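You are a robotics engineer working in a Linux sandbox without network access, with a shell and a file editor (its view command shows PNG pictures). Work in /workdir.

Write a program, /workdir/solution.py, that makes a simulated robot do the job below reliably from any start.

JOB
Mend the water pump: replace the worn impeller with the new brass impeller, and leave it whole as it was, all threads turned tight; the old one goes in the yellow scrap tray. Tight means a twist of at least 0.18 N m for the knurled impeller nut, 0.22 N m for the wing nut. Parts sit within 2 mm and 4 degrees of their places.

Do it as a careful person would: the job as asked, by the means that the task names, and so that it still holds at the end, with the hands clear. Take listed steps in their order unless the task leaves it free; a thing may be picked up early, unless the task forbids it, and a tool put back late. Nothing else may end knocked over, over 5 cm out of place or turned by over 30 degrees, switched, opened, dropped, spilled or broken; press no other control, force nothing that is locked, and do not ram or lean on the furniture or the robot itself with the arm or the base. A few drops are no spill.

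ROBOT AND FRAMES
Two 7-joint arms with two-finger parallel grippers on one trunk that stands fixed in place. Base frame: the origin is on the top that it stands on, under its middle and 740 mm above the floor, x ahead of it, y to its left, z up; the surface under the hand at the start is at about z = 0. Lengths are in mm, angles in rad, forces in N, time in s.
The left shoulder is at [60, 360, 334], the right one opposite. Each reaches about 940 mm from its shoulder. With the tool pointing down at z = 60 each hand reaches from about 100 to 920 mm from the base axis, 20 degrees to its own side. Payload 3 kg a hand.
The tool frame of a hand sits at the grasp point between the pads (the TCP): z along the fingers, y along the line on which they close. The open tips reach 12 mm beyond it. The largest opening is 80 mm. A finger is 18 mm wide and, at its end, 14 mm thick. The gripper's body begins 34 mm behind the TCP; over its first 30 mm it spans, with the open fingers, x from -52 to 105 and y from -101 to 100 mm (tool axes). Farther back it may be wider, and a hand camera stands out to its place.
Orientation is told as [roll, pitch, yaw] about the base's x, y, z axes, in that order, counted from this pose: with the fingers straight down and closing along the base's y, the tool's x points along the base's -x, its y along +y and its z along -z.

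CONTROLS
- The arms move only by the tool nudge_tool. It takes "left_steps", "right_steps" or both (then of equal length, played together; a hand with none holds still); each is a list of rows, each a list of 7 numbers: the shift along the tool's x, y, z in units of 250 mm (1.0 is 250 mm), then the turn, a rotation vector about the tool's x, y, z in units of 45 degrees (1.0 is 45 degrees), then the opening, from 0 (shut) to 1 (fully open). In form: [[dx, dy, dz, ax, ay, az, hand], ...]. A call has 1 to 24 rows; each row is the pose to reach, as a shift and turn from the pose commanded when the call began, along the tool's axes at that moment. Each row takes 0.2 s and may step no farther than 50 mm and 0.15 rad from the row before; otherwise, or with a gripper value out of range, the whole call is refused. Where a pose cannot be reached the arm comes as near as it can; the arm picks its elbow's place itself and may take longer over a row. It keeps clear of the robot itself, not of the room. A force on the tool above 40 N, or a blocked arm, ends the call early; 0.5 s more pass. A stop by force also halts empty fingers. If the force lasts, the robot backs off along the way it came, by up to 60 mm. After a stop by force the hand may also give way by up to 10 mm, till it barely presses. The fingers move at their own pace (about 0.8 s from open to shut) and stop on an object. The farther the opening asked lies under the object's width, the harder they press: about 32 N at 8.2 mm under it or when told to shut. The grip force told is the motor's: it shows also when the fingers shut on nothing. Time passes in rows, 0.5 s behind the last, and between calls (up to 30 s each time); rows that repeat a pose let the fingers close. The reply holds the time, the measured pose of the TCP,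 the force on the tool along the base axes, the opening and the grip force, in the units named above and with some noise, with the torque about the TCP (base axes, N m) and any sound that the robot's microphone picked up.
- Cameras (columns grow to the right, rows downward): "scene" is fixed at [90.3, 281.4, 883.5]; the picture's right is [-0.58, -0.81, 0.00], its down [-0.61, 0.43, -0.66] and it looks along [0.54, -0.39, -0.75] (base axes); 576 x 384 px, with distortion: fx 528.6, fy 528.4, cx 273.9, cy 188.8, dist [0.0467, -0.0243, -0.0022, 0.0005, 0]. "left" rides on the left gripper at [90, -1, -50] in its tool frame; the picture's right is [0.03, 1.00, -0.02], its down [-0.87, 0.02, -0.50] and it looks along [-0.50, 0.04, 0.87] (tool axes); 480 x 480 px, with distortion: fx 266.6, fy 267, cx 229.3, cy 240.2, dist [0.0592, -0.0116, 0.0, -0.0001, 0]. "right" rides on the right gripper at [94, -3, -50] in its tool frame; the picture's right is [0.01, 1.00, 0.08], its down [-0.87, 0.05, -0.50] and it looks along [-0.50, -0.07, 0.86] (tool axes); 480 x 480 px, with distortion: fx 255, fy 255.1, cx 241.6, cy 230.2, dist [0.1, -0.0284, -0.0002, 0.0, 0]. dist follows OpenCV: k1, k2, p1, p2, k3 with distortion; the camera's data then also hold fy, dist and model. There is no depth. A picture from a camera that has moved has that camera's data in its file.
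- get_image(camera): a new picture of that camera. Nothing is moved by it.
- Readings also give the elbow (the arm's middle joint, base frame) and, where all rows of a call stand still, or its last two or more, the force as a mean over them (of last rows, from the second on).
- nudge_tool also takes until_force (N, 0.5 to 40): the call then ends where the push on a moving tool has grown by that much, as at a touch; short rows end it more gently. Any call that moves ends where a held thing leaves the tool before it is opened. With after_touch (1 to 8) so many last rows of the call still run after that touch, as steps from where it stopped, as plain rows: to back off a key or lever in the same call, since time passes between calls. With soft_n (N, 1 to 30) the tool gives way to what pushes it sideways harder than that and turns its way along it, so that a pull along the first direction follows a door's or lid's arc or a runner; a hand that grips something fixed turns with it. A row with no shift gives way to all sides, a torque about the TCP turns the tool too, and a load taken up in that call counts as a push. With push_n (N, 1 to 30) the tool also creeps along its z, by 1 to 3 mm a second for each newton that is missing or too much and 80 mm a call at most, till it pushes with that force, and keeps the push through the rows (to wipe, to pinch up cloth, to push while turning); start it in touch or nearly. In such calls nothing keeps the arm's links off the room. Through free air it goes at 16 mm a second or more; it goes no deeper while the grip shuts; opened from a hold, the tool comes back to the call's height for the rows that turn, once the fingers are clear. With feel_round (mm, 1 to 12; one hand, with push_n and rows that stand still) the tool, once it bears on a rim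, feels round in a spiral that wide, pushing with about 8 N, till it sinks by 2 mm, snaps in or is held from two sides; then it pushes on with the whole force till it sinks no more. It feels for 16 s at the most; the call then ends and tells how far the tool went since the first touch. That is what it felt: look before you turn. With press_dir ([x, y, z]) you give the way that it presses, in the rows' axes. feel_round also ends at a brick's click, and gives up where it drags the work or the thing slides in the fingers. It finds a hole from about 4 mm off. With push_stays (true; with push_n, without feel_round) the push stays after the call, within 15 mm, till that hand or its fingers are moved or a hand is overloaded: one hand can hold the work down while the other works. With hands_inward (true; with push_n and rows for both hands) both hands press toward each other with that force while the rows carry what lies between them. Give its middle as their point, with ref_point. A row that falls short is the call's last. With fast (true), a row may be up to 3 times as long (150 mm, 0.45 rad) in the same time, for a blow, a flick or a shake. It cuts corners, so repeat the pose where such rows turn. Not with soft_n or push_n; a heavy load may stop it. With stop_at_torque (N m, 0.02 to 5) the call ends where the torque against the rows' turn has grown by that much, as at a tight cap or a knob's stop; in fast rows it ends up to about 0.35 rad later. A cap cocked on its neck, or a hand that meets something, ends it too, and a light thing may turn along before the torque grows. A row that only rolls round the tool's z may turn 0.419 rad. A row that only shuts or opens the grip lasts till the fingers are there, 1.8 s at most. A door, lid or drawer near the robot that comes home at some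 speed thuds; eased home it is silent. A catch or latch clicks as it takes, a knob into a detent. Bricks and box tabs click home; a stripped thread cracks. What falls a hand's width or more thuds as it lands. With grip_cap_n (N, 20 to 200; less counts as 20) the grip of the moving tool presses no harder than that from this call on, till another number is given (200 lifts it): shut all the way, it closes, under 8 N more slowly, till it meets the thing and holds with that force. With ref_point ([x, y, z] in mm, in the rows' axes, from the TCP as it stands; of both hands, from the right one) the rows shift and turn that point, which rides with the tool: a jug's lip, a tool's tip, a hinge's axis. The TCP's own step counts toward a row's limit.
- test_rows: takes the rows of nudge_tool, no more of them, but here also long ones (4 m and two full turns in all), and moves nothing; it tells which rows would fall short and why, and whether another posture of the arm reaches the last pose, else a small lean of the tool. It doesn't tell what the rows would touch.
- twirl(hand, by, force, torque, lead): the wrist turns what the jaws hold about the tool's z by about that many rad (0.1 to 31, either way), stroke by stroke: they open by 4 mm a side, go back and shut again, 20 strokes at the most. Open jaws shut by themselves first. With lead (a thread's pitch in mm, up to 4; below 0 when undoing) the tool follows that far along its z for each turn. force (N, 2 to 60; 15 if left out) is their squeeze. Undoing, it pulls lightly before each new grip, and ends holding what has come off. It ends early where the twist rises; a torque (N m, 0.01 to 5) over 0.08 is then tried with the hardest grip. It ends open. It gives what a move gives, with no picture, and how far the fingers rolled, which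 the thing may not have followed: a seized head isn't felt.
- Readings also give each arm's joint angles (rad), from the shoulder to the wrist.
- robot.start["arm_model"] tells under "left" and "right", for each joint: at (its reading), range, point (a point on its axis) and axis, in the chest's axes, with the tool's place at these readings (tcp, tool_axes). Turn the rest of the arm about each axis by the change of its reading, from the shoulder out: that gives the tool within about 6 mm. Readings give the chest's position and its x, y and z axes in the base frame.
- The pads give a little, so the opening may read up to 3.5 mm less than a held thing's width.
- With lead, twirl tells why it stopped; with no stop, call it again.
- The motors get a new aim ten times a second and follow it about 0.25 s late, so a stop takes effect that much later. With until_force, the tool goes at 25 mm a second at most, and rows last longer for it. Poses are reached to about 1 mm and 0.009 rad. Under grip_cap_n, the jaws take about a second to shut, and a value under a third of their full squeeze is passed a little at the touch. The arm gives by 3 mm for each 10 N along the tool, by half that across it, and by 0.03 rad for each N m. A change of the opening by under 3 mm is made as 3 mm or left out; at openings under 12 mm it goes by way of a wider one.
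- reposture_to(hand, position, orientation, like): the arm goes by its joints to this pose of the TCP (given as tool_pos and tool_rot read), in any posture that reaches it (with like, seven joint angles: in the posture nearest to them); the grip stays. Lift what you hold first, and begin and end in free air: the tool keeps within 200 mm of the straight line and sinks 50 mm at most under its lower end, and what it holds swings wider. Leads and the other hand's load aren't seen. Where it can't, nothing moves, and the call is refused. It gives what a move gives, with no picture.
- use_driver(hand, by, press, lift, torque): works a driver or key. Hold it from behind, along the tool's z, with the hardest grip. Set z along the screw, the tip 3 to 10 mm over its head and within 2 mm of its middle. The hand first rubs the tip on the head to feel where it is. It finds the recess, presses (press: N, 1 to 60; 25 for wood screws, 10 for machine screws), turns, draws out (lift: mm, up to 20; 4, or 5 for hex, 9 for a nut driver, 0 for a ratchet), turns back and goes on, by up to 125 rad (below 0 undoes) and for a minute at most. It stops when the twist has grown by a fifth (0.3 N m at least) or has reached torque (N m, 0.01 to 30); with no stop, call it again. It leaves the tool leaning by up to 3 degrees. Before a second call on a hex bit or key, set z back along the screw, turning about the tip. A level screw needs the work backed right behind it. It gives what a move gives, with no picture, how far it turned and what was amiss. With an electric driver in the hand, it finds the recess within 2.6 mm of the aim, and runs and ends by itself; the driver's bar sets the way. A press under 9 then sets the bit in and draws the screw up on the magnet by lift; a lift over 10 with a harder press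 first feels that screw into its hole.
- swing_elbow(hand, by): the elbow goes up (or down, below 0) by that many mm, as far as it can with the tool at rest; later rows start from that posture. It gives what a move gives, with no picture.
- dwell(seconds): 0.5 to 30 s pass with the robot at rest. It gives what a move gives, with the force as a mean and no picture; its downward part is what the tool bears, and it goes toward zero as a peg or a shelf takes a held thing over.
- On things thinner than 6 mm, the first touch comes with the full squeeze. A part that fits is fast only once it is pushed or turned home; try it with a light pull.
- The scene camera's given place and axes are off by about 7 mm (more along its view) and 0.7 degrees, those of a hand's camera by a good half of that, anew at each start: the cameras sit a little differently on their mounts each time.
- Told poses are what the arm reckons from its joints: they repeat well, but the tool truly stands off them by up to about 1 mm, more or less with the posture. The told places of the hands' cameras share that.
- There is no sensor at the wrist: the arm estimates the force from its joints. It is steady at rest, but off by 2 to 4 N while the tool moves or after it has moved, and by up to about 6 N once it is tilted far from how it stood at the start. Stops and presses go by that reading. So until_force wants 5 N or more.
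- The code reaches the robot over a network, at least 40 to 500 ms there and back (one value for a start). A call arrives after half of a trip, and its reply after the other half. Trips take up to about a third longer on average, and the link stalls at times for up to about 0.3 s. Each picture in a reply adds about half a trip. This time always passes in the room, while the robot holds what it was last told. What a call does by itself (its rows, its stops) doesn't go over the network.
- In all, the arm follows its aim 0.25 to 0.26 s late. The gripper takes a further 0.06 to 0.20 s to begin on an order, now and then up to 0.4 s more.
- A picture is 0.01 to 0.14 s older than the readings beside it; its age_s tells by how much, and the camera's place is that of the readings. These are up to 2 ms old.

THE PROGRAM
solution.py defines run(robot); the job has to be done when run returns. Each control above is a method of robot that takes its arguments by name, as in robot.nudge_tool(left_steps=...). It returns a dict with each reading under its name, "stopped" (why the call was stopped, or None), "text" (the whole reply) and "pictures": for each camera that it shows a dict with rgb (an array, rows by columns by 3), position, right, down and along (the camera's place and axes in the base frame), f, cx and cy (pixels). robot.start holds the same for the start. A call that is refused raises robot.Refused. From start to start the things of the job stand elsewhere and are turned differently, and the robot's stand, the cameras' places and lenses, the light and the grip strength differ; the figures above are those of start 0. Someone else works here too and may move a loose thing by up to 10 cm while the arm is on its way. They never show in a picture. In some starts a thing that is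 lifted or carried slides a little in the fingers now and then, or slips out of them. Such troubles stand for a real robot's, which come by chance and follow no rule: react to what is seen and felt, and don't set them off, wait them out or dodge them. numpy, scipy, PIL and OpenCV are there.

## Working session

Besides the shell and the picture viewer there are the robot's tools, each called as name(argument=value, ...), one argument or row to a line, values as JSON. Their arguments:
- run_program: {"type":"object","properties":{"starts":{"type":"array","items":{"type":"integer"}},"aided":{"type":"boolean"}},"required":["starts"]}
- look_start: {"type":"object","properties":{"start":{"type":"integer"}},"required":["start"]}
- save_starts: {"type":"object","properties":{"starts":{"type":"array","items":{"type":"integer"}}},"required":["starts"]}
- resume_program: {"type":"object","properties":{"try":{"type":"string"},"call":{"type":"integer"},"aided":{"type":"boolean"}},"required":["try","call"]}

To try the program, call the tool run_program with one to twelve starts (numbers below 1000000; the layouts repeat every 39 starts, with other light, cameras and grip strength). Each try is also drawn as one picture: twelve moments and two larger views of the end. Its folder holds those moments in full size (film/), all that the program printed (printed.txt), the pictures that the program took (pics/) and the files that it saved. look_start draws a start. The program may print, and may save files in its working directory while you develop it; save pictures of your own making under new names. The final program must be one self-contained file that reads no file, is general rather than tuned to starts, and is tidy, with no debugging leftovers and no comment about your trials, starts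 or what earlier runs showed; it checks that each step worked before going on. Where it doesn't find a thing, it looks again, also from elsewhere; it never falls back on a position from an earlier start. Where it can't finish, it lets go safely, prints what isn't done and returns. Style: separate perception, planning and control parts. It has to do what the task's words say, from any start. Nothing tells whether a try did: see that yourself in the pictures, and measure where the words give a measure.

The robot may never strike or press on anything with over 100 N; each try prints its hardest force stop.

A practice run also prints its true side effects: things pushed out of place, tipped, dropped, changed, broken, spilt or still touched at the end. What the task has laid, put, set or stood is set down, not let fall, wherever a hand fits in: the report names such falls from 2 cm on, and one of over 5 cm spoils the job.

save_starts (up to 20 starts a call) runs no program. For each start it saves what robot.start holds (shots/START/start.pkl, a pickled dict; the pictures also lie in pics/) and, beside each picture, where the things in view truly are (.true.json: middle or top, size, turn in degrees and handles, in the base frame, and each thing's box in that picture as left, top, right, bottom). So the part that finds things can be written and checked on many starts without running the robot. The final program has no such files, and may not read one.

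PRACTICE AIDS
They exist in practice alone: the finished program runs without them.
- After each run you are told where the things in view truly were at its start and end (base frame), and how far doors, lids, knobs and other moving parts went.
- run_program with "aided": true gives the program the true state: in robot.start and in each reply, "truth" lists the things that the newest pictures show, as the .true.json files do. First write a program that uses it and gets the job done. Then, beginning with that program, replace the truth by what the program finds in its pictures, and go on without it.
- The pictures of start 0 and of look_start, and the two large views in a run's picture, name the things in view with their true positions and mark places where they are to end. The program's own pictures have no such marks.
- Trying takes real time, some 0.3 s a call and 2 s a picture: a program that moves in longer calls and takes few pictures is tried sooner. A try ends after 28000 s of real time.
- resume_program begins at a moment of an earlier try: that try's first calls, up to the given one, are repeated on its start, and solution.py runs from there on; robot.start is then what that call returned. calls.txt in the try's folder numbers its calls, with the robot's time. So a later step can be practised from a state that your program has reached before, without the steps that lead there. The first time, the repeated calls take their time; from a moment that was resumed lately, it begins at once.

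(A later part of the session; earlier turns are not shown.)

```bash
cd /workdir; cat src/c_vision.py src/d_scene.py
```

```text
# --------------------------------------------------------------------------------------
# Perception: pictures and edges
# --------------------------------------------------------------------------------------

def blurred(image, sigma):
    return cv2.GaussianBlur(np.asarray(image, np.float32), (0, 0), sigma)


def nearest(image, pixels):
    rows = np.clip(pixels[..., 1] + 0.5, 0, image.shape[0] - 1).astype(int)
    columns = np.clip(pixels[..., 0] + 0.5, 0, image.shape[1] - 1).astype(int)
    return image[rows, columns]


def sampled(image, pixels):
    return cv2.remap(image, pixels.astype(np.float32), None, cv2.INTER_LINEAR)


class View:
    """A picture freed of lens distortion, with the camera that took it."""

    def __init__(self, picture):
        rgb = np.asarray(picture["rgb"], np.uint8)
        fx, fy, cx, cy = picture["f"], picture.get("fy", picture["f"]), picture["cx"], picture["cy"]
        self.focal, self.middle = np.array([fx, fy]), np.array([cx, cy])
        self.told_position = np.array(picture["position"], float)
        self.told_axes = np.array([picture[name] for name in ("right", "down", "along")])
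        self.position, self.axes = self.told_position, self.told_axes
        lens = np.array([[fx, 0, cx], [0, fy, cy], [0, 0, 1]])
        bend = np.array(picture.get("dist", np.zeros(5)), float)
        maps = cv2.initUndistortRectifyMap(lens, bend, None, lens, rgb.shape[1::-1], cv2.CV_32FC1)
        rgb = cv2.remap(rgb, *maps, cv2.INTER_CUBIC, borderMode=cv2.BORDER_REPLICATE)
        inside = cv2.remap(np.ones(rgb.shape[:2], np.uint8), *maps, cv2.INTER_NEAREST)
        self.valid = cv2.erode(inside, np.ones((5, 5)), borderValue=0)
        self.tone = np.log(rgb.astype(np.float32) + 25)
        smooth = blurred(self.tone, 0.8)
        gx, gy = (cv2.Sobel(smooth, cv2.CV_32F, k, 1 - k, scale=0.125) for k in (1, 0))
        xx, yy, xy = (gx * gx).sum(2), (gy * gy).sum(2), (gx * gy).sum(2)
        self.grain = np.dstack([xx - yy, 2 * xy]) / (xx + yy + 0.06 ** 2)[..., None]

    def correct(self, mount):
        """Apply the camera's mounting error: a shift and a turn in its own axes."""
        self.position = self.told_position + mount[:3] @ self.told_axes
        self.axes = turn(mount[3:]) @ self.told_axes

    def project(self, points):
        local = (points - self.position) @ self.axes.T
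        return local[..., :2] / np.maximum(local[..., 2:], 1) * self.focal + self.middle

    def shows(self, points):
        return nearest(self.valid, self.project(points)) > 0

    def covered_by(self, corners):
        """Mask of the pixels that a convex body takes up."""
        hull = cv2.convexHull(np.clip(self.project(corners), -1e4, 1e4).round().astype(np.int32))
        return cv2.fillConvexPoly(np.zeros_like(self.valid), hull, 1) > 0

    def hide_fingers(self, pose, width):
        for side in (-1, 1):
            corners = [(x, side * (width / 2 + y), z) for x in (-11, 11)
                       for y, z in ((-1, 13), (17, 13), (-1, -25), (34, -25))]
            self.valid[self.covered_by(pose[:3] + corners @ hand_axes(pose).T)] = 0

    def edges_of(self, outline, shifts=0.0):
        """Pixels, picture normals and visibility of an outline's points."""
        points = outline[:, 0] + shifts
        pixels = self.project(points)
        along = self.project(points + 0.1 * outline[:, 1]) - pixels
        along /= np.hypot(along[..., :1], along[..., 1:]) + 1e-9
        first, second = (np.einsum("...k,...k", self.position - points, outline[:, k]) > 0
                         for k in (2, 3))
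        visible = (first != second) & (nearest(self.valid, pixels) > 0)
        return pixels, along[..., ::-1] * [-1, 1], visible


def edge_scores(views, outlines, positions, slack=0.0):
    """How well the pictures' edges run along each outline at each position, from -1 to 1."""
    total, count = np.zeros((2, len(outlines), len(positions)))
    for view in views:
        distance = np.linalg.norm(positions.mean(0) - view.position)
        grain = blurred(view.grain, 0.5 + 0.4 * slack * view.focal[0] / distance)
        for k, outline in enumerate(outlines):
            for first in range(0, len(positions), 500):
                batch = slice(first, first + 500)
                pixels, normals, visible = view.edges_of(outline, positions[batch, None])
                seen, nx, ny = nearest(grain, pixels), normals[..., 0], normals[..., 1]
                agreement = seen[..., 0] * (nx * nx - ny * ny) + seen[..., 1] * 2 * nx * ny
                total[k, batch] += (agreement * visible).sum(1)
                count[k, batch] += visible.sum(1)
    return total / np.maximum(count, np.maximum(0.6 * count.max(1, keepdims=True), 15))


def nearby_edges(view, outline, reach):
    """For each outline point the best edge within reach pixels: place, normal and weight."""
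    pixels, normals, visible = view.edges_of(outline)
    steps = np.arange(-reach - 1.5, reach + 1.6, 0.5)
    path = pixels[:, None] + steps[None, :, None] * normals[:, None]
    aside = (normals[:, ::-1] * [1, -1])[:, None]
    tone = sum(sampled(view.tone, path + k * aside) for k in (-1, 0, 1)) / 3
    slope = np.linalg.norm(tone[:, 4:] + tone[:, 3:-1] - tone[:, 1:-3] - tone[:, :-4], axis=2) / 3
    before, peak, after, steps = slope[:, :-2], slope[:, 1:-1], slope[:, 2:], steps[3:-3]
    merit = (peak >= before) * (peak > after) * peak * np.exp(-1.4 * (steps / reach) ** 2)
    best = np.arange(len(merit)), merit.argmax(1)
    before, peak, after = before[best], peak[best], after[best]
    between = 0.25 * (before - after) / np.minimum(before - 2 * peak + after, -1e-6)
    offset = steps[best[1]] + np.clip(between, -0.25, 0.25)
    weight = visible * (merit[best] > 0) * peak ** 2 / (peak ** 2 + 0.04 ** 2)
    return pixels + offset[:, None] * normals, normals, weight


def fit_edges(views, build, guess, spread, reaches):
    """Adjust the parameters of build(parameters) until its outline lies on the edges."""
    guess, spread = np.array(guess, float), np.array(spread, float)
    values = guess.copy()

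    def misses(parameters, edges):
        points = build(parameters)[:, 0]
        return np.concatenate([((view.project(points) - pixels) * normals).sum(1)
                               for view, (pixels, normals, _) in zip(views, edges)])

    for reach in reaches:
        outline = build(values)
        edges = [nearby_edges(view, outline, reach) for view in views]
        strength = np.concatenate([weight for _, _, weight in edges])
        miss = misses(values, edges)
        slopes = np.array([misses(values + d, edges) - miss for d in np.diag(spread / 1e3)]).T * 1e3
        step = np.zeros(len(values))
        for _ in range(4):
            weighted = slopes.T * strength / (1 + (4 * (miss + slopes @ step) / reach) ** 2)
            step = -np.linalg.solve(weighted @ slopes + np.eye(len(values)),
                                    weighted @ miss + (values - guess) / spread)
        values = values + step * spread
    return values


def peaks(scores, positions, spacing, count):
    """Indices of the best scores whose positions keep a distance from each other."""
    scores, chosen = scores.copy(), []
    while len(chosen) < count and np.isfinite(scores.max()):
        chosen.append(int(scores.argmax()))
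        scores[np.linalg.norm(positions - positions[chosen[-1]], axis=1) < spacing] = -np.inf
    return chosen


# --------------------------------------------------------------------------------------
# Perception: the pump, the bench and the loose things
# --------------------------------------------------------------------------------------

@dataclass
class Pump:
    """The pump's foot on the bench. Its studs lie along its x, its outlet toward its -y."""
    position: np.ndarray
    yaw: float
    scale: float

    def at(self, x, y, z):
        return self.position + yawed(self.yaw) @ (x, y, z) * self.scale

    def cover_outline(self, outline):
        return placed(outline, self.at(0, 0, COVER.seat), yawed(self.yaw), self.scale)


@dataclass(eq=False)
class Part:
    name: str
    kind: Kind
    scale: float
    seat: np.ndarray
    position: np.ndarray
    axes: np.ndarray

    @property
    def yaw(self):
        return yaw_of(self.axes[:, 0])

    @property
    def tilt(self):
        return math.acos(np.clip(self.axes[2, 2], -1, 1))

    @property
    def middle(self):
        return self.position + self.axes[:, 2] * self.kind.height * self.scale / 2

    def posed(self, middle, axes):
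        return replace(self, position=middle - axes[:, 2] * self.kind.height * self.scale / 2, axes=axes)

    @property
    def rise(self):
        return self.position[2] - self.seat[2]

    @property
    def on_pump(self):
        return apart(self.position, self.seat) < 4 and self.rise > -4

    def outline(self):
        return placed(self.kind.outline, self.position, self.axes, self.scale)


@dataclass
class Tray:
    position: np.ndarray
    yaw: float
    side: float

    def holds(self, points):
        local = (points - self.position) @ yawed(self.yaw)
        return np.abs(local[..., :2]).max(-1) < self.side / 2


def tealness(view, points):
    tone = nearest(blurred(view.tone, 1.2), view.project(points))
    return tone[..., 1] - tone[..., 0]


def pump_candidates(views, count):
    """Places where the pictures show an upright teal body of the pump's size, best first."""
    places = grid((300, 0, 0), 750, 10)
    feet = places.reshape(-1, 3)
    body = [45 * heading(k * PI / 6) + z * UP for k in range(12) for z in (125, 150)]
    body += [(-35, y, z) for y in (-30, 0, 30) for z in (50, 90)]
    beside = [(0, y, z) for y in (-85, 85) for z in (50, 100, 150)]
    beside += [r * heading(a) + z * UP for a in (-1, -0.35, 0.35, 1) for r, z in ((90, 160), (-90, 20))]
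    votes = np.zeros(len(feet))
    for view in views:
        away = (feet - view.position) * [1, 1, 0] / (apart(feet, view.position)[:, None] + 1e-6)
        frames = np.stack([away, np.cross(UP, away), 0 * away + UP], 1)
        levels = []
        for pattern, rank in ((body, 6), (beside, 8)):
            points = feet[:, None] + np.array(pattern) @ frames
            shown = view.shows(points)
            level = np.sort(np.where(shown, tealness(view, points), np.inf), 1)[:, rank]
            levels.append(np.where(shown.mean(1) > 0.7, level, np.nan))
        votes += np.clip(np.nan_to_num(levels[0] - levels[1]), -0.05, 0.35)
    votes = blurred(votes.reshape(places.shape[:2]), 1).ravel()
    return feet[peaks(votes, feet, 120, count)]


def stud_outline(rises=(0.5, 0.5)):
    """Wing nut hubs and stud ends, in the cover's frame."""
    end = ring(2.85, STUD_TOP - COVER.seat, 10, (TOP, WALL))
    return np.concatenate([
        placed(outline, (x, 0, z), np.eye(3)) for x, rise in zip((-STUD_OFFSET, STUD_OFFSET), rises)
        for outline, z in ((end, 0), (WING_HUB, WING_NUT.seat - COVER.seat + rise))])


def stud_yaw(views, pump):
    outline = np.concatenate([stud_outline(), COVER_EARS])
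    yaws = np.arange(0, PI, 0.02)
    outlines = [placed(outline, 0, yawed(yaw), pump.scale) for yaw in yaws]
    return yaws[edge_scores(views, outlines, pump.at(0, 0, COVER.seat)[None], 2).argmax()]


def sight_pump(view, spot):
    """The pump near a spot, roughly, from one picture; None if it is not there."""
    best = (-1, None)
    for scale in np.arange(0.92, 1.22, 0.04):
        feet = grid(spot + COVER.seat * scale * UP, 75, 3).reshape(-1, 3)
        scores = edge_scores([view], [placed(COVER_RINGS, 0, np.eye(3), scale)], feet, 4)
        best = max(best, (scores.max(), (*feet[scores.argmax(), :2], 0, scale)))
    *position, scale = fit_edges([view], lambda v: Pump(v[:3], 0, v[3]).cover_outline(COVER_RINGS),
                                 best[1], (5, 5, 6, 0.05), (6, 5, 4, 3, 2))
    pump = Pump(np.array(position), 0, scale)
    pump.yaw = stud_yaw([view], pump)
    return pump if match([view], pump.cover_outline(COVER_RINGS)) > 0.2 else None


def measure_pump(views, pump, mount):
    """Fit the pump and the camera's mounting error to pictures from all round it."""
    def build(values):
        for view in views:
            view.correct(values[:6])
        studs = [stud_outline(values[11:])] if len(values) > 11 else []
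        return Pump(values[6:9], *values[9:11]).cover_outline(np.concatenate([COVER_RINGS, *studs]))

    def misses(values):
        middle = build(values)[:, 0].mean(0)
        return np.r_[np.ravel([view.project(middle) for view in views]) - sightings, (values - guess) / spread]

    guess = np.array([*mount, *pump.position, pump.yaw, pump.scale])
    spread = [5, 5, 9, 0.01, 0.01, 0.01, 12, 12, 12, 0.03, 0.05]
    rings = build(guess)
    places = grid(rings[:, 0].mean(0), 33, 1.5).reshape(-1, 3)
    rings[:, 0] -= places.mean(0)
    sightings = np.ravel([view.project(places[edge_scores([view], [rings], places, 3).argmax()])
                          for view in views])
    values = least_squares(misses, guess, x_scale=spread, loss="cauchy", f_scale=3).x
    values = fit_edges(views, build, values, spread, (6, 5, 4, 3, 2))
    values[9] = stud_yaw(views, Pump(values[6:9], *values[9:11]))
    values = fit_edges(views, build, [*values, 0.5, 0.5], spread + [2, 2], (4, 3, 3, 2, 2, 1.5, 1.5))
    if match(views, build(values)) < 0.45:
        raise Setback("the pictures of the pump do not agree")
    either_way = [Pump(values[6:9], values[9] + half, values[10]) for half in (0, PI)]
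    return max(either_way, key=lambda way: outlet_shown(views, way)), values[:6]


def outlet_shown(views, pump):
    pipe = np.array([pump.at(-18, -y, 128) for y in range(70, 110, 5)])
    return np.median(np.concatenate([tealness(view, pipe)[view.shows(pipe)] for view in views]))


def morphed(mask, operation, cells):
    disc = cv2.getStructuringElement(cv2.MORPH_ELLIPSE, (int(cells) | 1,) * 2)
    return cv2.morphologyEx(mask.astype(np.uint8), operation, disc)


class Bench:
    """Map of the bench: bare wood is where its grain agrees between the pictures."""
    CELL = 2.5

    def __init__(self, views, pump):
        self.z = pump.position[2]
        self.places = grid(pump.position, 600, self.CELL)
        body = [pump.at(*(80 * heading(k * PI / 6) + z * UP)) for k in range(12) for z in (0, 165)]
        tones, shown = [], []
        for view in views:
            pixels = view.project(self.places)
            tones.append(sampled(blurred(view.tone, 0.7), pixels))
            shown.append(nearest((view.valid > 0) & ~view.covered_by(np.array(body)), pixels))
        tones, shown = np.array(tones), np.array(shown)
        self.wood = self.commonest(tones[shown & (apart(self.places, pump.position) < 190)])
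        shade = (tones - self.wood).mean(-1)
        tint = np.linalg.norm(tones - self.wood - shade[..., None], axis=-1)
        wooden = shown & (np.abs(shade) < 0.4) & (tint < 0.14)
        self.top = (self.agreement(shade, wooden) > 0.45) & wooden.any(0)
        pale = (shown & (tones[..., 2] > self.wood[2] + 0.3)).sum(0) > 0.5 * shown.sum(0)
        self.leaflet = self.leaflet_discs(pale, pump)
        gaps = self.depths(~self.top | (wooden.sum(0) < 0.5 * shown.sum(0)))
        self.covered = self.places[(gaps > 25) & (blurred(self.top, 30) > 0.25)]
        self.add_top(apart(self.places, pump.position) < 115 * pump.scale)

    @staticmethod
    def commonest(tones):
        tones = tones[::len(tones) // 600 + 1]
        alike = np.linalg.norm(tones[:, None] - tones, axis=2) < 0.2
        return tones[alike[alike.sum(1).argmax()]].mean(0)

    @staticmethod
    def agreement(shades, masks):
        grains = []
        masks = [morphed(mask, cv2.MORPH_ERODE, 3) for mask in masks]
        for shade, mask in zip(shades, masks):
            grain = (shade - blurred(shade * mask, 3) / (blurred(mask, 3) + 1e-3)) * mask
            grains.append(grain / np.sqrt(blurred(grain ** 2, 4) / (blurred(mask, 4) + 1e-3) + 1e-5))
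        power = sum(grain ** 2 for grain in grains)
        others = np.maximum(np.sum(masks, 0, dtype=int) - 1, 0)
        return blurred(sum(grains) ** 2 - power, 5) / (blurred(power * others, 5) + 0.5)

    def add_top(self, cells):
        """Count the cells under a known thing as part of the top."""
        top = morphed(self.top | cells, cv2.MORPH_CLOSE, 25 / self.CELL)
        labels = cv2.connectedComponents(morphed(top, cv2.MORPH_OPEN, 30 / self.CELL))[1]
        self.top = labels == labels[len(labels) // 2, len(labels) // 2]

    def depths(self, mask):
        return cv2.distanceTransform(mask.astype(np.uint8), cv2.DIST_L2, 5) * self.CELL

    def read(self, cells, points):
        return nearest(cells, (points - self.places[0, 0])[..., :2] / self.CELL)

    def room(self, points):
        """Distance from the points to where the known top ends."""
        return self.read(self.depths(self.top), points)

    def leaflet_discs(self, pale, pump):
        """Upright cylinders (x, y, radius, top) for the pale sheet that leans behind the outlet."""
        points = pump.position + grid((0, -450, 0), 380, 10)[::-1] @ yawed(pump.yaw).T
        sheet = morphed(self.read(morphed(pale, cv2.MORPH_OPEN, 3), points), cv2.MORPH_DILATE, 3)
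        _, labels, sizes, _ = cv2.connectedComponentsWithStats(morphed(sheet, cv2.MORPH_CLOSE, 15))
        sheet = (labels > 0) & (sizes[labels, cv2.CC_STAT_AREA] > 200)
        heights = np.minimum(30 * np.cumsum(sheet, 0), 300)
        near = sheet & (apart(points, pump.position) < 450)
        return np.c_[points[near][:, :2], np.zeros(near.sum()), self.z + heights[near]]


def find_tray(views, bench):
    """The yellow square on the bench, or None."""
    floor = bench.places[::2, ::2] + 10 * UP
    total, count = np.zeros((2, *floor.shape[:2]))
    for view in views:
        tone, shown = sampled(view.tone, view.project(floor)) - bench.wood, view.shows(floor)
        total += np.clip(tone[..., :2].min(2) - tone[..., 2], 0, 0.6) * shown
        count += shown
    yellow = (blurred(total, 7) / (blurred(count, 7) + 0.15 * len(views))).ravel()
    rims = floor.reshape(-1, 3) + (TRAY_RIM - 10) * UP
    found = [(*fit_tray(views, rims[k]), yellow[k]) for k in peaks(yellow, rims, 150, 2)]
    score, tray, _ = max(found, key=lambda entry: entry[0] * entry[2])
    return tray if score > 0.55 else None


def fit_tray(views, centre):
    square = repeated(4, line((0.5, -0.38, 0), (0.5, 0.38, 0), 8))

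    def build(values):
        return placed(square, (*values[:2], centre[2]), yawed(values[2]), values[3])

    places = grid(centre, 24, 4).reshape(-1, 3)
    shapes = [(yaw, side) for yaw in np.arange(0, PI / 2, 0.08) for side in range(135, 170, 8)]
    scores = edge_scores(views, [placed(square, 0, yawed(yaw), side) for yaw, side in shapes], places, 4)
    shape, place = np.unravel_index(scores.argmax(), scores.shape)
    x, y, yaw, side = values = fit_edges(views, build, [*places[place, :2], *shapes[shape]],
                                         (4, 4, 0.1, 8), (5, 3, 2))
    return match(views, build(values)), Tray(np.array([x, y, centre[2] - TRAY_RIM]), yaw, side)


def match(views, outline):
    """How well a placed outline lies on the pictures' edges."""
    centre = outline[:, 0].mean(0)
    return edge_scores(views, [placed(outline, -centre, np.eye(3))], centre[None])[0, 0]


def spun(axes, period, radius, step):
    """The axes turned about the upright through a period, in steps that move a rim by step."""
    count = max(1, round(period * radius / (1.2 * step)))
    return [yawed(period * (k - count // 2) / count) @ axes for k in range(count)]


def all_stances(part, step):
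    kind, stances = part.kind, []
    for tilt, spin in ((0, 0), *kind.lying):
        axes = yawed(part.yaw) @ turn([tilt, 0, 0]) @ yawed(spin)
        stances += spun(axes, 2 * PI if tilt % PI else kind.period, kind.radius, step)
    return stances


def search_part(views, part, stances, grounds, step, count):
    """The likeliest poses of a part among the given axes and the places that it may rest on."""
    middles = grounds + UP * part.kind.height * part.scale / 2
    scores = edge_scores(views, [part.posed(0, axes).outline() for axes in stances], middles, step)
    return [part.posed(middles[k], stances[scores[:, k].argmax()])
            for k in peaks(scores.max(0), middles, 1.2 * step, count)]


def refine_part(views, part, spread):
    """Fit a part's pose within the spread along x, y and z; a toppled part is free in all ways."""
    def moved(values):
        return part.posed(values[:3], turn(values[3:]) @ part.axes)

    upright = [*spread, 1e-5, 1e-5, 0.1 if part.kind.period else 1e-5]
    spread = upright if part.tilt < 0.2 else [3, 3, 3, 0.2, 0.2, 0.2]
    fitted = moved(fit_edges(views, lambda values: moved(values).outline(), [*part.middle, 0, 0, 0],
                             spread, (4, 3, 2, 2, 1.5)))
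    return match(views, fitted.outline()), fitted


def locate_part(views, part, stances, grounds, step, spread, count):
    guesses = search_part(views, part, stances, grounds, step, count)
    return max((refine_part(views, guess, spread) for guess in guesses), key=lambda pair: pair[0])


def locate_on_seat(views, part):
    kind = part.kind
    feet = part.seat + np.arange(-1, (kind.entry - kind.seat) * part.scale, 1.0)[:, None] * UP
    stances = spun(yawed(part.yaw), kind.period, kind.radius, 1.0)
    return locate_part(views, part, stances, feet, 1.0, (0.5, 0.5, 2), 2)


def locate_on_bench(views, part, centre, reach, tray):
    step = np.clip(part.kind.radius / 10, 2, 4)
    feet = grid(centre, reach, step).reshape(-1, 3)
    feet[tray.holds(feet), 2] += TRAY_FLOOR
    return locate_part(views, part, all_stances(part, step), feet, step, (3, 3, 0.3), 5 + int(reach // 10))


def locate_in_hand(view, part):
    feet = part.position - np.arange(-3, 14, 0.6)[:, None] * UP
    stances = spun(part.axes, 1.1 if part.kind is WING_NUT else 0, part.kind.radius, 0.6)
    return locate_part([view], part, stances, feet, 0.6, (1, 0.5, 2), 3)
```

```bash
cd /workdir; cat src/e_planning.py src/f_control.py
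```

```text
# --------------------------------------------------------------------------------------
# Planning
# --------------------------------------------------------------------------------------

TIP_LENGTH = 12.0
CAMERA_AHEAD, CAMERA_BEHIND = 90.0, 50.0

# The hand as level discs: tool x, y, z of the lower face, and radius.
HAND_DISCS = np.array([(0, y, -34, 26) for y in (-77, -52, -26, 0, 26, 52, 77)]
                      + [(x, 0, -36, 28) for x in (-26, 30, 60, 88)] + [(0, 0, -70, 50)])


class Reach:
    """What one arm can reach."""
    SHORTEST, LONGEST = 215.0, 713.0
    WRIST_BEHIND, WRIST_ASIDE = 207.0, 88.0
    ROLL = 2.35

    def __init__(self, start, side):
        chest, axes = np.array(start["chest position"]), np.array(start["chest axes"])
        model = start["arm_model"][side]
        self.rest, self.hinges = np.array(model["at"]), model["axis"] @ axes
        self.pivots = chest + model["point"] @ axes
        self.tool = chest + model["tcp"] @ axes, (model["tool_axes"] @ axes).T
        self.shoulder = self.pivots[1]
        self.handedness = np.sign(self.hinges[0, 2])
        self.roll_middle = -self.handedness * np.mean(model["range"][6])

    def tool_at(self, joints):
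        position, axes = self.tool
        turns = turn(self.hinges * (joints - self.rest)[:, None])
        for pivot, rotation in zip(self.pivots[::-1], turns[::-1]):
            position, axes = pivot + rotation @ (position - pivot), rotation @ axes
        return position, axes

    def posture(self, pose):
        """Joint angles for a pose that have the elbow straight up, between shoulder and wrist."""
        def miss(joints):
            position, axes = self.tool_at(joints)
            return np.r_[(position - pose[:3]) / 200, (axes - hand_axes(pose)).ravel(), joints[2]]

        swing, roll = self.handedness * np.array([self.bearing(pose), self.bearing(pose) - pose[5]])
        return least_squares(miss, [swing, 0.3, 0, 1.8, 0, 1.0, roll], max_nfev=30).x

    def bearing(self, position):
        return yaw_of(position[:3] - self.shoulder)

    def middle_yaw(self, position):
        return self.bearing(position) + self.roll_middle

    def overreach(self, pose):
        """How much too far the wrist is from the shoulder; below 0, how much too near."""
        back = -hand_axes(pose)[:, 2]
        wrist = pose[:3] + self.WRIST_BEHIND * back - self.shoulder
        across = wrist - (wrist @ back) * back
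        wrist -= self.WRIST_ASIDE * across / np.linalg.norm(across)
        nearest_going_up = math.hypot(*wrist[:2], max(wrist[2], 0))
        return max(np.linalg.norm(wrist) - self.LONGEST, 0) + min(nearest_going_up - self.SHORTEST, 0)

    def leaned(self, pose):
        """The pose, with the fingers tipped outward or inward as far as it takes to reach it."""
        pose = np.array(pose, float)
        for _ in range(60):
            way = np.sign(self.overreach(pose))
            if not way:
                break
            pose[3:5] += 0.01 * way * heading(self.bearing(pose) - PI / 2)[:2]
        return pose

    def yaws(self, position, yaw, period):
        """All yaws that the wrist can take there and that differ from yaw by whole periods."""
        middle = self.middle_yaw(position)
        lowest = middle - self.ROLL
        return np.arange(lowest + (yaw - lowest) % period, middle + self.ROLL, period)

    def viewpoint(self, target, height, yaw, slant, tilt=0.0):
        """Pose that has the camera at a height over the target, which it sees at a slant."""
        pose = np.array([0, 0, 0, *tilt * heading(yaw + PI / 2)[:2], yaw])
        camera = target + height * (UP + math.tan(slant) * heading(yaw + PI))
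        pose[:3] = camera - hand_axes(pose) @ (CAMERA_AHEAD, 0, -CAMERA_BEHIND)
        return self.leaned(pose)


@dataclass
class Hold:
    """How a part sits in the hand: its foot and axes in the tool's frame."""
    position: np.ndarray
    axes: np.ndarray

    @classmethod
    def of(cls, part, pose):
        axes = hand_axes(pose)
        return cls((part.position - pose[:3]) @ axes, axes.T @ part.axes)

    def hand_for(self, position, axes, yaw_near):
        tool = axes @ self.axes.T
        return hand_pose(position - tool @ self.position, tool, yaw_near)

    def part_at(self, part, pose):
        axes = hand_axes(pose)
        return replace(part, position=pose[:3] + axes @ self.position, axes=axes @ self.axes)


@dataclass
class Goal:
    """Where a part's foot is to go, and the yaws that it may have there."""
    position: np.ndarray
    yaws: np.ndarray


ANY_YAW = np.arange(24) * PI / 12


class Planner:
    """Chooses places and hand poses that keep clear of all that is known on the bench."""

    def __init__(self, reach, pump, bench, tray, parts):
        self.reach, self.pump, self.bench, self.tray, self.parts = reach, pump, bench, tray, parts

    def pump_discs(self):
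        discs = [(0, 0, 58, 150), (0, 0, 24, PUMP_TOP), (-18, -75, 15, 143), (-18, -100, 20, 146)]
        discs += [(x, 0, 13, 166) for x in (-STUD_OFFSET, STUD_OFFSET)]
        discs += [(x, y, 24, 14) for x in (-56, -19, 19, 56) for y in (-56, -19, 19, 56)]
        return [(*self.pump.at(x, y, 0)[:2], radius * self.pump.scale, self.pump.at(x, y, top)[2])
                for x, y, radius, top in discs]

    @staticmethod
    def part_discs(part):
        return [(*(part.position + part.axes[:, 0] * x * part.scale)[:2], radius * part.scale,
                 part.position[2] + height * part.scale) for x, radius, height in part.kind.discs]

    def tray_discs(self):
        walls = repeated(4, line((0.49, -0.49, 0), (0.49, 0.49, 0), 14))
        points = placed(walls, self.tray.position, yawed(self.tray.yaw), self.tray.side)[:, 0]
        return [(x, y, 4, z + TRAY_RIM + 3) for x, y, z in points]

    def obstacles(self, but):
        loose = [disc for part in self.parts if part is not but for disc in self.part_discs(part)]
        return np.concatenate([self.pump_discs() + self.tray_discs() + loose, self.bench.leaflet])

    def clearance(self, pose, opening, obstacles):
        """Smallest gap between the hand, coming down to the pose, and the obstacles."""
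        fingers = [(0, side * (opening / 2 + y), z, radius)
                   for side in (-1, 1) for y, z, radius in ((7, TIP_LENGTH, 11), (16, -8, 16))]
        discs = np.concatenate([HAND_DISCS, fingers])
        axes = hand_axes(pose)
        centres, radii = pose[:3] + discs[:, :3] @ axes.T, discs[:, 3]
        wrist = pose[:3] - 150 * axes[:, 2] - Reach.WRIST_ASIDE * heading(self.reach.bearing(pose))
        centres, radii = np.vstack([centres, wrist]), np.append(radii, 70)
        beside = apart(centres[:, None], obstacles) - radii[:, None] - obstacles[:, 2]
        above = (centres[:, 2] - radii * np.linalg.norm(pose[3:5]))[:, None] - obstacles[:, 3]
        return np.maximum(beside, above).min()

    def strain(self, pose, opening, obstacles):
        """Cost of a pose; from 1000 on it is out of the question."""
        roll = abs(pose[5] - self.reach.middle_yaw(pose))
        if roll > Reach.ROLL + 0.1 or self.reach.overreach(changed(pose, rise=20)):
            return np.inf
        cost = roll ** 2 + 60 * np.linalg.norm(pose[3:5])
        if pose[2] < self.bench.z + 100:
            if self.reach.overreach(pose):
                return np.inf
            gap = self.clearance(pose, opening, obstacles[apart(obstacles, pose) < 260])
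            cost += 0.2 * max(0, 25 - gap) ** 2 + 1000 * (gap < 0)
        return cost

    def placing(self, part, hold, goal):
        """Cost and hand pose for putting a held part at its goal."""
        obstacles = self.obstacles(part) if goal.position[2] < self.bench.z + 50 else None
        middle = self.reach.middle_yaw(goal.position)
        poses = [hold.hand_for(goal.position, yawed(yaw), middle) for yaw in goal.yaws]
        costs = [self.strain(pose, opening_for(part), obstacles) for pose in poses]
        return min(costs), poses[int(np.argmin(costs))]

    def grasp(self, part, goal):
        """Hand pose for taking a part so that it can be put at its goal."""
        obstacles, options = self.obstacles(part), []
        for yaw in self.reach.yaws(part.position, part.yaw, PI / 12):
            askew = abs(wrap(yaw - part.yaw, PI))
            if part.kind is WING_NUT and askew > 0.55:
                continue
            for pitch in np.arange(-8, 9) * 0.04:
                height = part.kind.tips * part.scale + TIP_LENGTH + 6 * abs(pitch)
                pose = np.array([*part.position + height * UP, *pitch * heading(yaw - PI / 2)[:2], yaw])
                cost = self.strain(pose, opening_for(part), obstacles)
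                options.append((cost + {WING_NUT: 40, COVER: 10}.get(part.kind, 0) * askew, pose))
        best_cost, best = 1000, None
        for cost, pose in sorted(options, key=lambda option: option[0]):
            if cost < best_cost:
                cost += self.placing(part, Hold.of(part, pose), goal)[0]
            if cost < best_cost:
                best_cost, best = cost, pose
        if best is None:
            raise Setback(f"the hand cannot get at the {part.name}")
        return best

    def free_spot(self, part, reserved=()):
        """A place on the bench with room round it, near the pump and within easy reach."""
        spots = grid(self.pump.position, 500, 10).reshape(-1, 3)
        spots = spots[(self.bench.room(spots) > 20) & ~self.tray.holds(spots)]
        things = np.array([*self.obstacles(part), *reserved])
        gaps, edges = [], []
        for x, radius, _ in part.kind.discs:
            centres = spots + heading(self.pump.yaw) * x * part.scale
            gaps.append((apart(centres[:, None], things) - things[:, 2]).min(1) - radius * part.scale)
            edges.append(self.bench.room(centres) - radius * part.scale)
        gap, edge = np.min(gaps, 0), np.min(edges, 0)
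        tall = things[things[:, 3] > self.bench.z + 45]
        elbow_room = (apart(spots[:, None], tall) - tall[:, 2]).min(1)
        stretch = apart(spots, self.reach.shoulder)
        lacks = [(35 - gap) / 3, (70 - edge) / 8, (125 - elbow_room) / 10,
                 (stretch - 720) / 10, (330 - stretch) / 10]
        cost = sum(np.maximum(lack, 0) ** 2 for lack in lacks) + apart(spots, self.pump.position) / 50
        cost[(gap < 5) | (edge < 10) | (stretch > 785) | (stretch < 200)] = np.inf
        if not np.isfinite(cost).any():
            raise GiveUp(f"there is no room on the bench for the {part.name}")
        return spots[cost.argmin()]

    def parking(self, part):
        if part.kind is COVER:
            return Goal(self.free_spot(part), np.array([part.yaw + wrap(self.pump.yaw - part.yaw, PI)]))
        reserved = [disc for cover in self.parts if cover.kind is COVER and cover.on_pump
                    for disc in self.part_discs(replace(cover, position=self.free_spot(cover)))]
        return Goal(self.free_spot(part, reserved), ANY_YAW)

    def scrapping(self, part):
        play = self.tray.side / 2 - part.kind.radius * part.scale - 12
        outward = np.clip(310 - apart(self.tray.position, self.reach.shoulder), 0, play)
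        shift = outward * heading(self.reach.bearing(self.tray.position))
        return Goal(self.tray.position + shift + TRAY_FLOOR * UP, ANY_YAW)

    def seating(self, part):
        if part.kind.thread:
            return Goal(part.seat + part.kind.thread * part.scale * UP, ANY_YAW)
        period = 2 * PI if part.kind is COVER else part.kind.period
        return Goal(part.seat, self.pump.yaw + np.arange(0, 2 * PI - 0.01, period))


def opening_for(part):
    return part.kind.width * part.scale + 15


# --------------------------------------------------------------------------------------
# Control: one arm
# --------------------------------------------------------------------------------------

WIDEST = 80.0


def stations(start, end, stride=45.0, swing=0.4):
    """Poses from start to end, in steps that a row may take."""
    span = end - start
    shift, lean, roll = np.linalg.norm(span[:3]), np.linalg.norm(span[3:5]), abs(span[5])
    count = max(shift / stride, (lean + roll) / min(swing, 0.14))
    if lean < 1e-9:
        count = min(count, max(shift / min(stride, 0.8), roll / swing))
    count = max(1, math.ceil(count))
    return [start + span * (k + 1) / count for k in range(count)]


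class Arm:
    """Moves one hand by absolute poses, and keeps its last readings."""

    def __init__(self, robot, side):
        self.robot, self.side, self.reply = robot, side, robot.start
        self.reach = Reach(robot.start, side)
        self.mount = np.zeros(6)
        self.aim = self.pose
        self.opening = self.width
        self.elbow_astray = False
        self.first_bearing = self.reach.bearing(self.aim)

    def reading(self, name):
        return np.array(self.reply[f"{self.side}_{name}"], float)

    @property
    def pose(self):
        position = self.reading("tool_pos")
        axes = Rotation.from_euler("xyz", self.reading("tool_rot")).as_matrix() @ FINGERS_DOWN
        return hand_pose(position, axes, self.reach.middle_yaw(position))

    @property
    def width(self):
        return float(self.reading("width"))

    def command(self, control, **arguments):
        try:
            self.reply = control(**arguments)
        except self.robot.Refused as refusal:
            raise Setback(f"the arm refused a move ({refusal})") from None
        sideways = heading(self.reach.bearing(self.pose) + PI / 2)
        self.elbow_astray |= abs((self.reading("elbow") - self.reach.shoulder) @ sideways) > 70
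        if "left the tool" in str(self.reply["stopped"]):
            self.aim = self.pose
            raise Setback("it slipped out of the fingers")
        return not self.reply["stopped"]

    def play(self, poses, **options):
        """Run through the poses; False if the arm was stopped or fell short on the way."""
        for first in range(0, len(poses), 24):
            batch, axes = poses[first:first + 24], hand_axes(self.aim)
            rows = [np.r_[(pose[:3] - self.aim[:3]) @ axes / 250,
                          Rotation.from_matrix(axes.T @ hand_axes(pose)).as_rotvec() / (PI / 4),
                          np.clip(self.opening / WIDEST, 0, 1)].tolist() for pose in batch]
            ran = self.command(self.robot.nudge_tool, **{f"{self.side}_steps": rows}, **options)
            exact = ran and "push_n" not in options and "out of reach" not in self.reply["text"]
            self.aim = batch[-1] if exact else self.pose
            if not ran or np.linalg.norm((self.aim - batch[-1])[:3]) > 4:
                return False
        return True

    def go(self, *poses, stride=45.0, swing=0.4, **options):
        path = [self.aim]
        for pose in poses:
            path += stations(path[-1], pose, stride, swing)
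        return self.play(path[1:], **options)

    def insist(self, *poses, **options):
        if not self.go(*poses, **options):
            raise Setback("the arm was stopped on its way")

    def grip(self, opening):
        self.opening = opening
        self.play([self.aim])

    def swing_to(self, pose):
        """Move by the joints, so that the elbow stays up and away from the walls."""
        orientation = Rotation.from_matrix(hand_axes(pose) @ FINGERS_DOWN).as_euler("xyz")
        ran = self.command(self.robot.reposture_to, hand=self.side, position=pose[:3].tolist(),
                           orientation=orientation.tolist(), like=self.reach.posture(pose).tolist())
        self.aim, self.elbow_astray = pose if ran else self.pose, not ran
        if not ran:
            raise Setback("the arm was stopped on its way")

    def travel(self, pose, level, free_down_to=np.inf):
        """Up to a safe level, across, and down again while feeling for obstacles."""
        start, end = (self.reach.leaned(changed(p, z=max(p[2], level))) for p in (self.aim, pose))
        if start[2] > self.aim[2] + 2 or self.opening > self.width + 3:
            self.insist(start)
        if self.elbow_astray or np.linalg.norm(end[:3] - start[:3]) > 25:
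            self.swing_to(end)
        else:
            self.insist(end)
        if max(pose[2], free_down_to) < level - 30:
            self.insist(self.reach.leaned(changed(pose, z=max(pose[2], free_down_to))), stride=20)
        if pose[2] < self.aim[2]:
            self.insist(pose, stride=20, until_force=14)

    def settle(self, pose):
        """Come down to a pose in stages, each making up for the error of the one before."""
        for height in (8, 4, 0):
            self.insist(changed(pose, rise=height), stride=5, until_force=10)
            if height:
                self.aim = self.aim + 0.7 * (self.pose - self.aim)

    def lower(self, pose):
        """Go down gently to a touch or a little past the pose; return the height left over it."""
        self.go(changed(pose, rise=-4), stride=1.5, until_force=7)
        return self.pose[2] - pose[2]

    def feel_in(self):
        """Feel round for the hole and push the held part down into it."""
        down = (-UP @ hand_axes(self.aim)).tolist()
        self.play([self.aim] * 3, push_n=8, feel_round=4, press_dir=down)

    def unload_twist(self, opening):
        """Open the fingers and return the clockwise twist that they were giving."""
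        loaded = self.reading("moment")[2]
        self.grip(opening)
        return loaded - self.reading("moment")[2]

    def look(self):
        view = View(self.robot.get_image(camera=self.side)["pictures"][self.side])
        view.correct(self.mount)
        view.hide_fingers(self.pose, self.width)
        return view

    def fold_away(self):
        position = self.reach.shoulder + 260 * heading(self.first_bearing) + 245 * UP
        self.swing_to(upright_pose(position, self.first_bearing))
```

```bash
cd /workdir; cat src/g_job.py
```

```text
# --------------------------------------------------------------------------------------
# Control: turning the nuts
# --------------------------------------------------------------------------------------

UNDO, DO_UP = 1, -1


class WingNutDriver:
    """Turns a wing nut with the half open fingers as a fork, half a turn at each stroke."""
    PLAY = 0.73
    STROKE = PI + 0.4
    TIGHT = 0.42

    def __init__(self, arm, nut, level):
        self.arm, self.nut, self.level = arm, nut, level
        self.fork, self.free = 20 * nut.scale, 20 * nut.scale + 12
        self.middle = arm.reach.middle_yaw(nut.seat)
        seated = upright_pose(nut.seat + (nut.kind.height * nut.scale + 4.5) * UP, self.middle)
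        self.seated = changed(arm.reach.leaned(changed(seated, rise=20)), rise=-20)

    def engage(self, rise, yaw):
        self.arm.opening = self.fork
        self.arm.travel(changed(self.seated, rise + 18, yaw=yaw), self.level)
        self.arm.settle(changed(self.seated, rise, yaw=yaw))

    def spin(self, way, turns):
        """Turn the nut; True if it was stopped by a rising twist, with the fork still on it."""
        arm, nut = self.arm, self.nut
        first, last = self.middle - way * self.STROKE / 2, self.middle + way * self.STROKE / 2
        rise, highest = nut.rise, max(nut.rise, (nut.kind.thread + 0.5) * nut.scale)
        self.engage(rise, first + way * ((way * (nut.yaw - first) + 0.35) % PI - 0.35))
        for left in reversed(range(math.ceil(2 * turns) + 1)):
            if way == UNDO and not left:
                last = arm.reach.bearing(nut.seat) + self.PLAY
            share = max(0, abs(last - arm.aim[5]) - 0.4) / (2 * PI)
            rise = np.clip(rise + way * share * nut.kind.pitch * nut.scale, 0, highest)
            swing, limit = (0.4, 1.6) if way == UNDO else (0.4 if rise > 0.3 else 0.1, 0.5)
            if not arm.go(changed(self.seated, rise, yaw=last), swing=swing, stop_at_torque=limit):
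                return True
            eased, over = last - way * 0.14, rise + 12 + 35 * np.linalg.norm(self.seated[3:5])
            way_back = [changed(self.seated, height, yaw=yaw)
                        for height, yaw in ((rise, eased), (over, eased), (over, first), (rise, first))]
            anew = arm.elbow_astray
            if not arm.go(*way_back[:2 if anew or not left else 4], until_force=14):
                break
            if anew and left:
                self.engage(rise, first)
        return False

    def tighten(self):
        """Wind the nut home in small steps; return the twist that it took."""
        arm = self.arm
        slack = arm.reading("moment")[2]
        for _ in range(9):
            pose = changed(self.seated, z=min(arm.aim[2], self.seated[2] + 1), yaw=arm.aim[5] - 0.05)
            if not arm.go(pose) or arm.reading("moment")[2] - min(slack, 0.2) > self.TIGHT + 0.25:
                break
        return arm.unload_twist(self.free)


class KnurledNutDriver:
    """Turns the knurled nut by gripping it, stroke by stroke."""
    STROKE = 4.5
    TIGHT = 0.24

    def __init__(self, arm, nut, level):
        self.arm, self.nut, self.level = arm, nut, level
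        self.free = nut.kind.width * nut.scale + 10
        self.middle = arm.reach.middle_yaw(nut.seat)
        self.seated = upright_pose(nut.seat + (nut.kind.tips * nut.scale + TIP_LENGTH) * UP, self.middle)

    def engage(self, rise, yaw):
        self.arm.opening = self.free
        self.arm.travel(changed(self.seated, rise + 22, yaw=yaw), self.level)
        self.arm.settle(changed(self.seated, rise, yaw=yaw))

    def spin(self, way, turns):
        """Turn the nut; True if it was stopped by a rising twist or has had all its turns."""
        arm, nut = self.arm, self.nut
        first, last = self.middle - way * self.STROKE / 2, self.middle + way * self.STROKE / 2
        rise, highest = nut.rise, max(nut.rise, nut.kind.thread * nut.scale)
        share = self.STROKE / (2 * PI)
        self.engage(rise, first)
        for left in reversed(range(math.ceil(turns / share))):
            rise = np.clip(rise + way * share * nut.kind.pitch * nut.scale, 0, highest)
            arm.grip(0)
            if arm.width < 0.8 * nut.kind.width * nut.scale:
                raise Setback("the fingers missed it")
            if not arm.go(changed(self.seated, rise, yaw=last), stop_at_torque=1.6 if way == UNDO else 0.5):
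                break
            arm.grip(self.free)
            if left and arm.elbow_astray:
                self.engage(rise, first)
            elif left:
                arm.insist(changed(self.seated, rise, yaw=first))
        return True

    def tighten(self):
        """Twist the nut with a fresh grip till it has twice held firm; return the last twist."""
        arm, twists = self.arm, [0.0]
        for more in (0.15, 0.2, 0.33, 0.1, 0.2, 0.15, 0.25):
            arm.grip(0)
            arm.go(changed(arm.aim, yaw=arm.aim[5] - more), swing=0.05)
            twist = arm.unload_twist(self.free)
            if min(twist, max(twists)) >= self.TIGHT:
                return twist
            twists.append(twist)
            if arm.aim[5] < self.middle - self.STROKE / 2:
                arm.insist(changed(arm.aim, yaw=arm.aim[5] + PI / 2))
        return 0.0


# --------------------------------------------------------------------------------------
# Control: the job
# --------------------------------------------------------------------------------------

SEEN = 0.29


class Repair:
    def __init__(self, robot):
        self.robot = robot
        self.arms = [Arm(robot, side) for side in ("left", "right")]
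        self.arm = self.plan = self.held = self.hold = None
        self.level = 380.0

    def use_arm_for(self, position):
        arm, other = sorted(self.arms, key=lambda arm: apart(arm.reach.shoulder, position))
        if arm is not self.arm:
            other.fold_away()
        self.arm = arm
        arm.opening = WIDEST

    def look(self, target, height, roll, slant=0.5, tilt=0.0):
        reach = self.arm.reach
        self.arm.travel(reach.viewpoint(target, height, reach.middle_yaw(target) + roll, slant, tilt),
                        self.level)
        return self.arm.look()

    def find_pump(self):
        views = [View(picture) for picture in self.robot.start["pictures"].values()]
        tried = []
        while len(tried) < 8:
            spot = next(spot for spot in pump_candidates(views, 30)
                        if all(apart(spot, other) > 50 for other in tried))
            tried.append(spot)
            self.use_arm_for(spot)
            for roll in (-self.arm.reach.roll_middle, self.arm.reach.roll_middle):
                views.append(self.look(spot + PUMP_TOP * UP, 240, roll, 0.35))
                pump = sight_pump(views[-1], spot)
                if pump:
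                    return pump
            views.append(View(self.robot.get_image(camera="scene")["pictures"]["scene"]))
        raise GiveUp("the pump was not found")

    def survey(self):
        """Measure the pump and the hand's camera, map the bench and find the loose things."""
        pump = self.find_pump()
        self.use_arm_for(max((pump.at(x, 0, 0) for x in (-STUD_OFFSET, STUD_OFFSET)), key=np.linalg.norm))
        arm = self.arm
        way = np.sign(arm.reach.roll_middle)
        self.level = 330.0
        middle = pump.position - 150 * heading(yaw_of(pump.position))
        views = [self.look(middle, 380 + 35 * (k % 2), way * roll, 0.52 - 0.45 * (k % 2), 0.45 * (k % 2))
                 for k, roll in enumerate(np.linspace(-2.2, 2.2, 6))]
        pump, arm.mount = measure_pump(views, pump, arm.mount)
        self.level = pump.at(0, 0, PUMP_TOP)[2] + 40
        close = [self.look(pump.at(0, 0, PUMP_TOP), height, way * roll, slant)
                 for roll, height, slant in ((2.2, 120, 0.55), (0.75, 95, 0.7), (-0.75, 120, 0.55), (-2.2, 95, 0.7))]
        pump, arm.mount = measure_pump(views + close, pump, arm.mount)
        bench = Bench(views + close, pump)

        def part(name, kind, x=0.0):
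            seat = pump.at(x, 0, kind.seat)
            return Part(name, kind, pump.scale, seat, seat, yawed(pump.yaw))

        self.wing_nuts = [part("first wing nut", WING_NUT, -STUD_OFFSET),
                          part("second wing nut", WING_NUT, STUD_OFFSET)]
        self.cover, self.nut = part("cover", COVER), part("knurled nut", KNURLED_NUT)
        self.worn, self.new = part("worn impeller", IMPELLER), part("brass impeller", IMPELLER)
        tray = find_tray(views, bench)
        score, self.new = locate_part(views[1::2], self.new, bench.covered, 3, (3, 3, 1), 4)
        bench.add_top(tray.holds(bench.places) | (apart(bench.places, self.new.position) < 50))
        parts = [*self.wing_nuts, self.cover, self.nut, self.worn, self.new]
        self.plan = Planner(arm.reach, pump, bench, tray, parts)

    def see_on_pump(self, part):
        """Look at the part's seat from two sides; True if it is there."""
        roll = math.copysign(1.3, self.arm.aim[5] - self.arm.reach.middle_yaw(part.seat))
        height = self.level + CAMERA_BEHIND - part.seat[2]
        views = [self.look(part.seat, height, roll * side, math.atan2(CAMERA_AHEAD, height)) for side in (1, -1)]
        return self.believe(part, *locate_on_seat(views, part))

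    @staticmethod
    def believe(part, score, seen):
        if score > SEEN:
            part.position, part.axes = seen.position, seen.axes
        return score > SEEN

    def reach_to(self, pose, hang=TIP_LENGTH):
        """Bring the hand to a pose, passing over everything unless it is nearly there."""
        arm = self.arm
        nearby = apart(arm.aim, pose) < 20 and abs(arm.aim[5] - pose[5]) < 0.15
        level = arm.aim[2] if nearby else self.level + max(0, hang - 25)
        near_pump = apart(pose, self.plan.pump.position) < 170
        arm.travel(arm.reach.leaned(pose), level, np.inf if near_pump else self.plan.bench.z + 75 + hang)

    def see_on_bench(self, part, goal):
        """Look closely from where the hand would take the part; True if it is there."""
        arm = self.arm
        beside = np.linalg.norm(arm.aim[:3] - part.position) < 80
        pose = arm.aim if beside else self.plan.grasp(part, goal)
        arm.opening = opening_for(part)
        self.reach_to(changed(pose, z=part.position[2] + part.kind.height + part.kind.radius / 2 + 42))
        arm.grip(WIDEST)
        centre = np.array([*part.position[:2], self.plan.bench.z])
        return self.believe(part, *locate_on_bench([arm.look()], part, centre, 14, self.plan.tray))

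    def find(self, part, goal_for):
        for attempt in range(4):
            if self.see_on_pump(part) if part.on_pump else self.see_on_bench(part, goal_for(part)):
                return
            centre = np.array([*part.position[:2], self.plan.bench.z])
            self.arm.opening = WIDEST
            views = [self.look(centre, self.level + CAMERA_BEHIND, roll + 0.4 * attempt, 0.3) for roll in (-2, 0.5)]
            self.believe(part, *locate_on_bench(views, part, centre, 140, self.plan.tray))
        raise GiveUp(f"the {part.name} was not found")

    def driver(self, nut):
        return (WingNutDriver if nut.kind is WING_NUT else KnurledNutDriver)(self.arm, nut, self.level)

    def unscrew(self, nut):
        driver = self.driver(nut)
        driver.spin(UNDO, max(0.0, nut.kind.thread - nut.rise / nut.scale) / nut.kind.pitch + 1)
        self.arm.grip(driver.free)

    def screw_down(self, nut):
        """Turn a nut down its thread; return the twist that it took at the end."""
        driver = self.driver(nut)
        home = driver.spin(DO_UP, max(nut.rise, 0) / (nut.kind.pitch * nut.scale) + 0.7)
        return driver.tighten() if home else 0.0

    def take(self, part, goal_for):
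        """Free a part from its thread if need be, grip it and lift it."""
        arm = self.arm
        if part.on_pump and part.kind.thread:
            self.unscrew(part)
            self.find(part, goal_for)
        grasp = self.plan.grasp(part, goal_for(part))
        arm.opening = opening_for(part)
        self.reach_to(changed(grasp, rise=(part.kind.height - part.kind.tips) * part.scale + 8))
        arm.settle(grasp)
        arm.grip(0)
        if abs(arm.width - part.kind.width * part.scale) > 3.5:
            raise Setback("the fingers missed it")
        hold = Hold.of(part, arm.pose)
        hold.position[1] = 0
        if not arm.go(changed(grasp, rise=8), stride=1.6, until_force=14):
            arm.go(grasp)
            raise Setback("it does not come away")
        self.held, self.hold = part, hold
        if part.on_pump:
            arm.insist(changed(grasp, rise=20 if part.kind.thread else 48), stride=5, until_force=14)

    def check_hold(self):
        """See how the part sits in the fingers now."""
        pose = self.arm.pose
        score, seen = locate_in_hand(self.arm.look(), self.hold.part_at(self.held, pose))
        if score > SEEN:
            self.hold = Hold.of(seen, pose)

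    def carry(self, part, goal, clear):
        """Bring the held part to a height over its goal; return the hand's pose at the goal."""
        cost, pose = self.plan.placing(part, self.hold, goal)
        if cost >= 1000:
            raise Setback("the hand cannot put it there")
        self.reach_to(changed(pose, rise=clear + 14), self.hold.position[2])
        self.check_hold()
        there = self.hold.part_at(part, pose)
        yaw = there.yaw if goal.yaws is ANY_YAW else min(goal.yaws, key=lambda yaw: abs(wrap(yaw - there.yaw)))
        pose = self.hold.hand_for(goal.position, yawed(yaw), pose[5])
        self.arm.settle(changed(pose, rise=clear))
        return pose

    def height_over(self, goal):
        self.check_hold()
        return self.hold.part_at(self.held, self.arm.pose).position[2] - goal.position[2]

    def release(self):
        part = self.held
        there = self.hold.part_at(part, self.arm.pose)
        part.position, part.axes = there.position, yawed(there.yaw)
        self.arm.grip(opening_for(part) - 4)
        self.held = self.hold = None
        self.arm.go(changed(self.arm.aim, rise=25), stride=7)

    def set_down(self, part, goal):
        pose = self.carry(part, goal, 5)
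        if self.arm.lower(pose) > 4 and self.height_over(goal) > 4:
            raise Setback("something lies under it")
        self.release()

    def put_on(self, part, goal):
        arm, kind = self.arm, part.kind
        depth = (kind.entry - kind.seat - kind.thread) * part.scale
        slack = min(0.45 * depth, 3.5)
        pose = self.carry(part, goal, depth + 3)
        if arm.lower(pose) > slack:
            arm.feel_in()
            if self.height_over(goal) > slack:
                raise Setback("it does not go on")
        self.release()

    def transfer(self, part, goal_for, put, arrived):
        """Take a part and put it at its goal, till it is seen to have arrived."""
        upset = False
        for _ in range(14):
            try:
                if upset:
                    self.recover()
                    upset = False
                if not self.held:
                    self.find(part, goal_for)
                    if arrived(part):
                        return
                    self.take(part, goal_for)
                put(part, goal_for(part))
            except Setback as setback:
                print(f"{part.name}: {setback}; trying again")
                upset = True
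        raise GiveUp(f"the {part.name} could not be put in its place")

    def recover(self):
        arm, part = self.arm, self.held
        if part:
            arm.grip(0)
            if arm.width < 0.6 * part.kind.width * part.scale:
                there = self.hold.part_at(part, arm.pose)
                over_seat = apart(there.position, part.seat) < 10
                part.position = part.seat if over_seat else np.array([*there.position[:2], self.plan.bench.z])
                part.axes = yawed(there.yaw)
                self.held = self.hold = None
        if not self.held:
            arm.grip(max(arm.opening, arm.width + 12))
        arm.go(arm.reach.leaned(changed(arm.aim, z=max(arm.aim[2], self.level))), stride=15)

    def park(self, part):
        self.transfer(part, self.plan.parking, self.set_down, lambda part: not part.on_pump)

    def scrap(self, part):
        def put_in_tray(part, _goal):
            views = [self.look(plan.tray.position, self.level + 110, roll, 0.12) for roll in (-0.9, 0.9)]
            plan.tray = find_tray(views, plan.bench) or plan.tray
            self.set_down(part, plan.scrapping(part))

        plan = self.plan
        self.transfer(part, plan.scrapping, put_in_tray, lambda part: plan.tray.holds(part.position))

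    def fit(self, part):
        def arrived(part):
            return part.on_pump and part.rise < (part.kind.thread + 2) * part.scale

        twist = 0.0
        for _ in range(7):
            self.transfer(part, self.plan.seating, self.put_on, arrived)
            if not part.kind.thread:
                return
            if part.rise < 1.2 and twist >= self.driver(part).TIGHT:
                print(f"{part.name}: tight at {twist:.2f} N m")
                return
            twist = self.screw_down(part)
        raise GiveUp(f"the {part.name} does not come tight")

    def run(self):
        self.survey()
        for part in (*self.wing_nuts, self.cover, self.nut):
            self.park(part)
        self.scrap(self.worn)
        for part in (self.new, self.nut, self.cover, *self.wing_nuts):
            self.fit(part)
        self.look(self.plan.tray.position, 420, 0)


def run(robot):
    try:
        Repair(robot).run()
        print("done")
    except GiveUp as reason:
        print(f"not done: {reason}")
```

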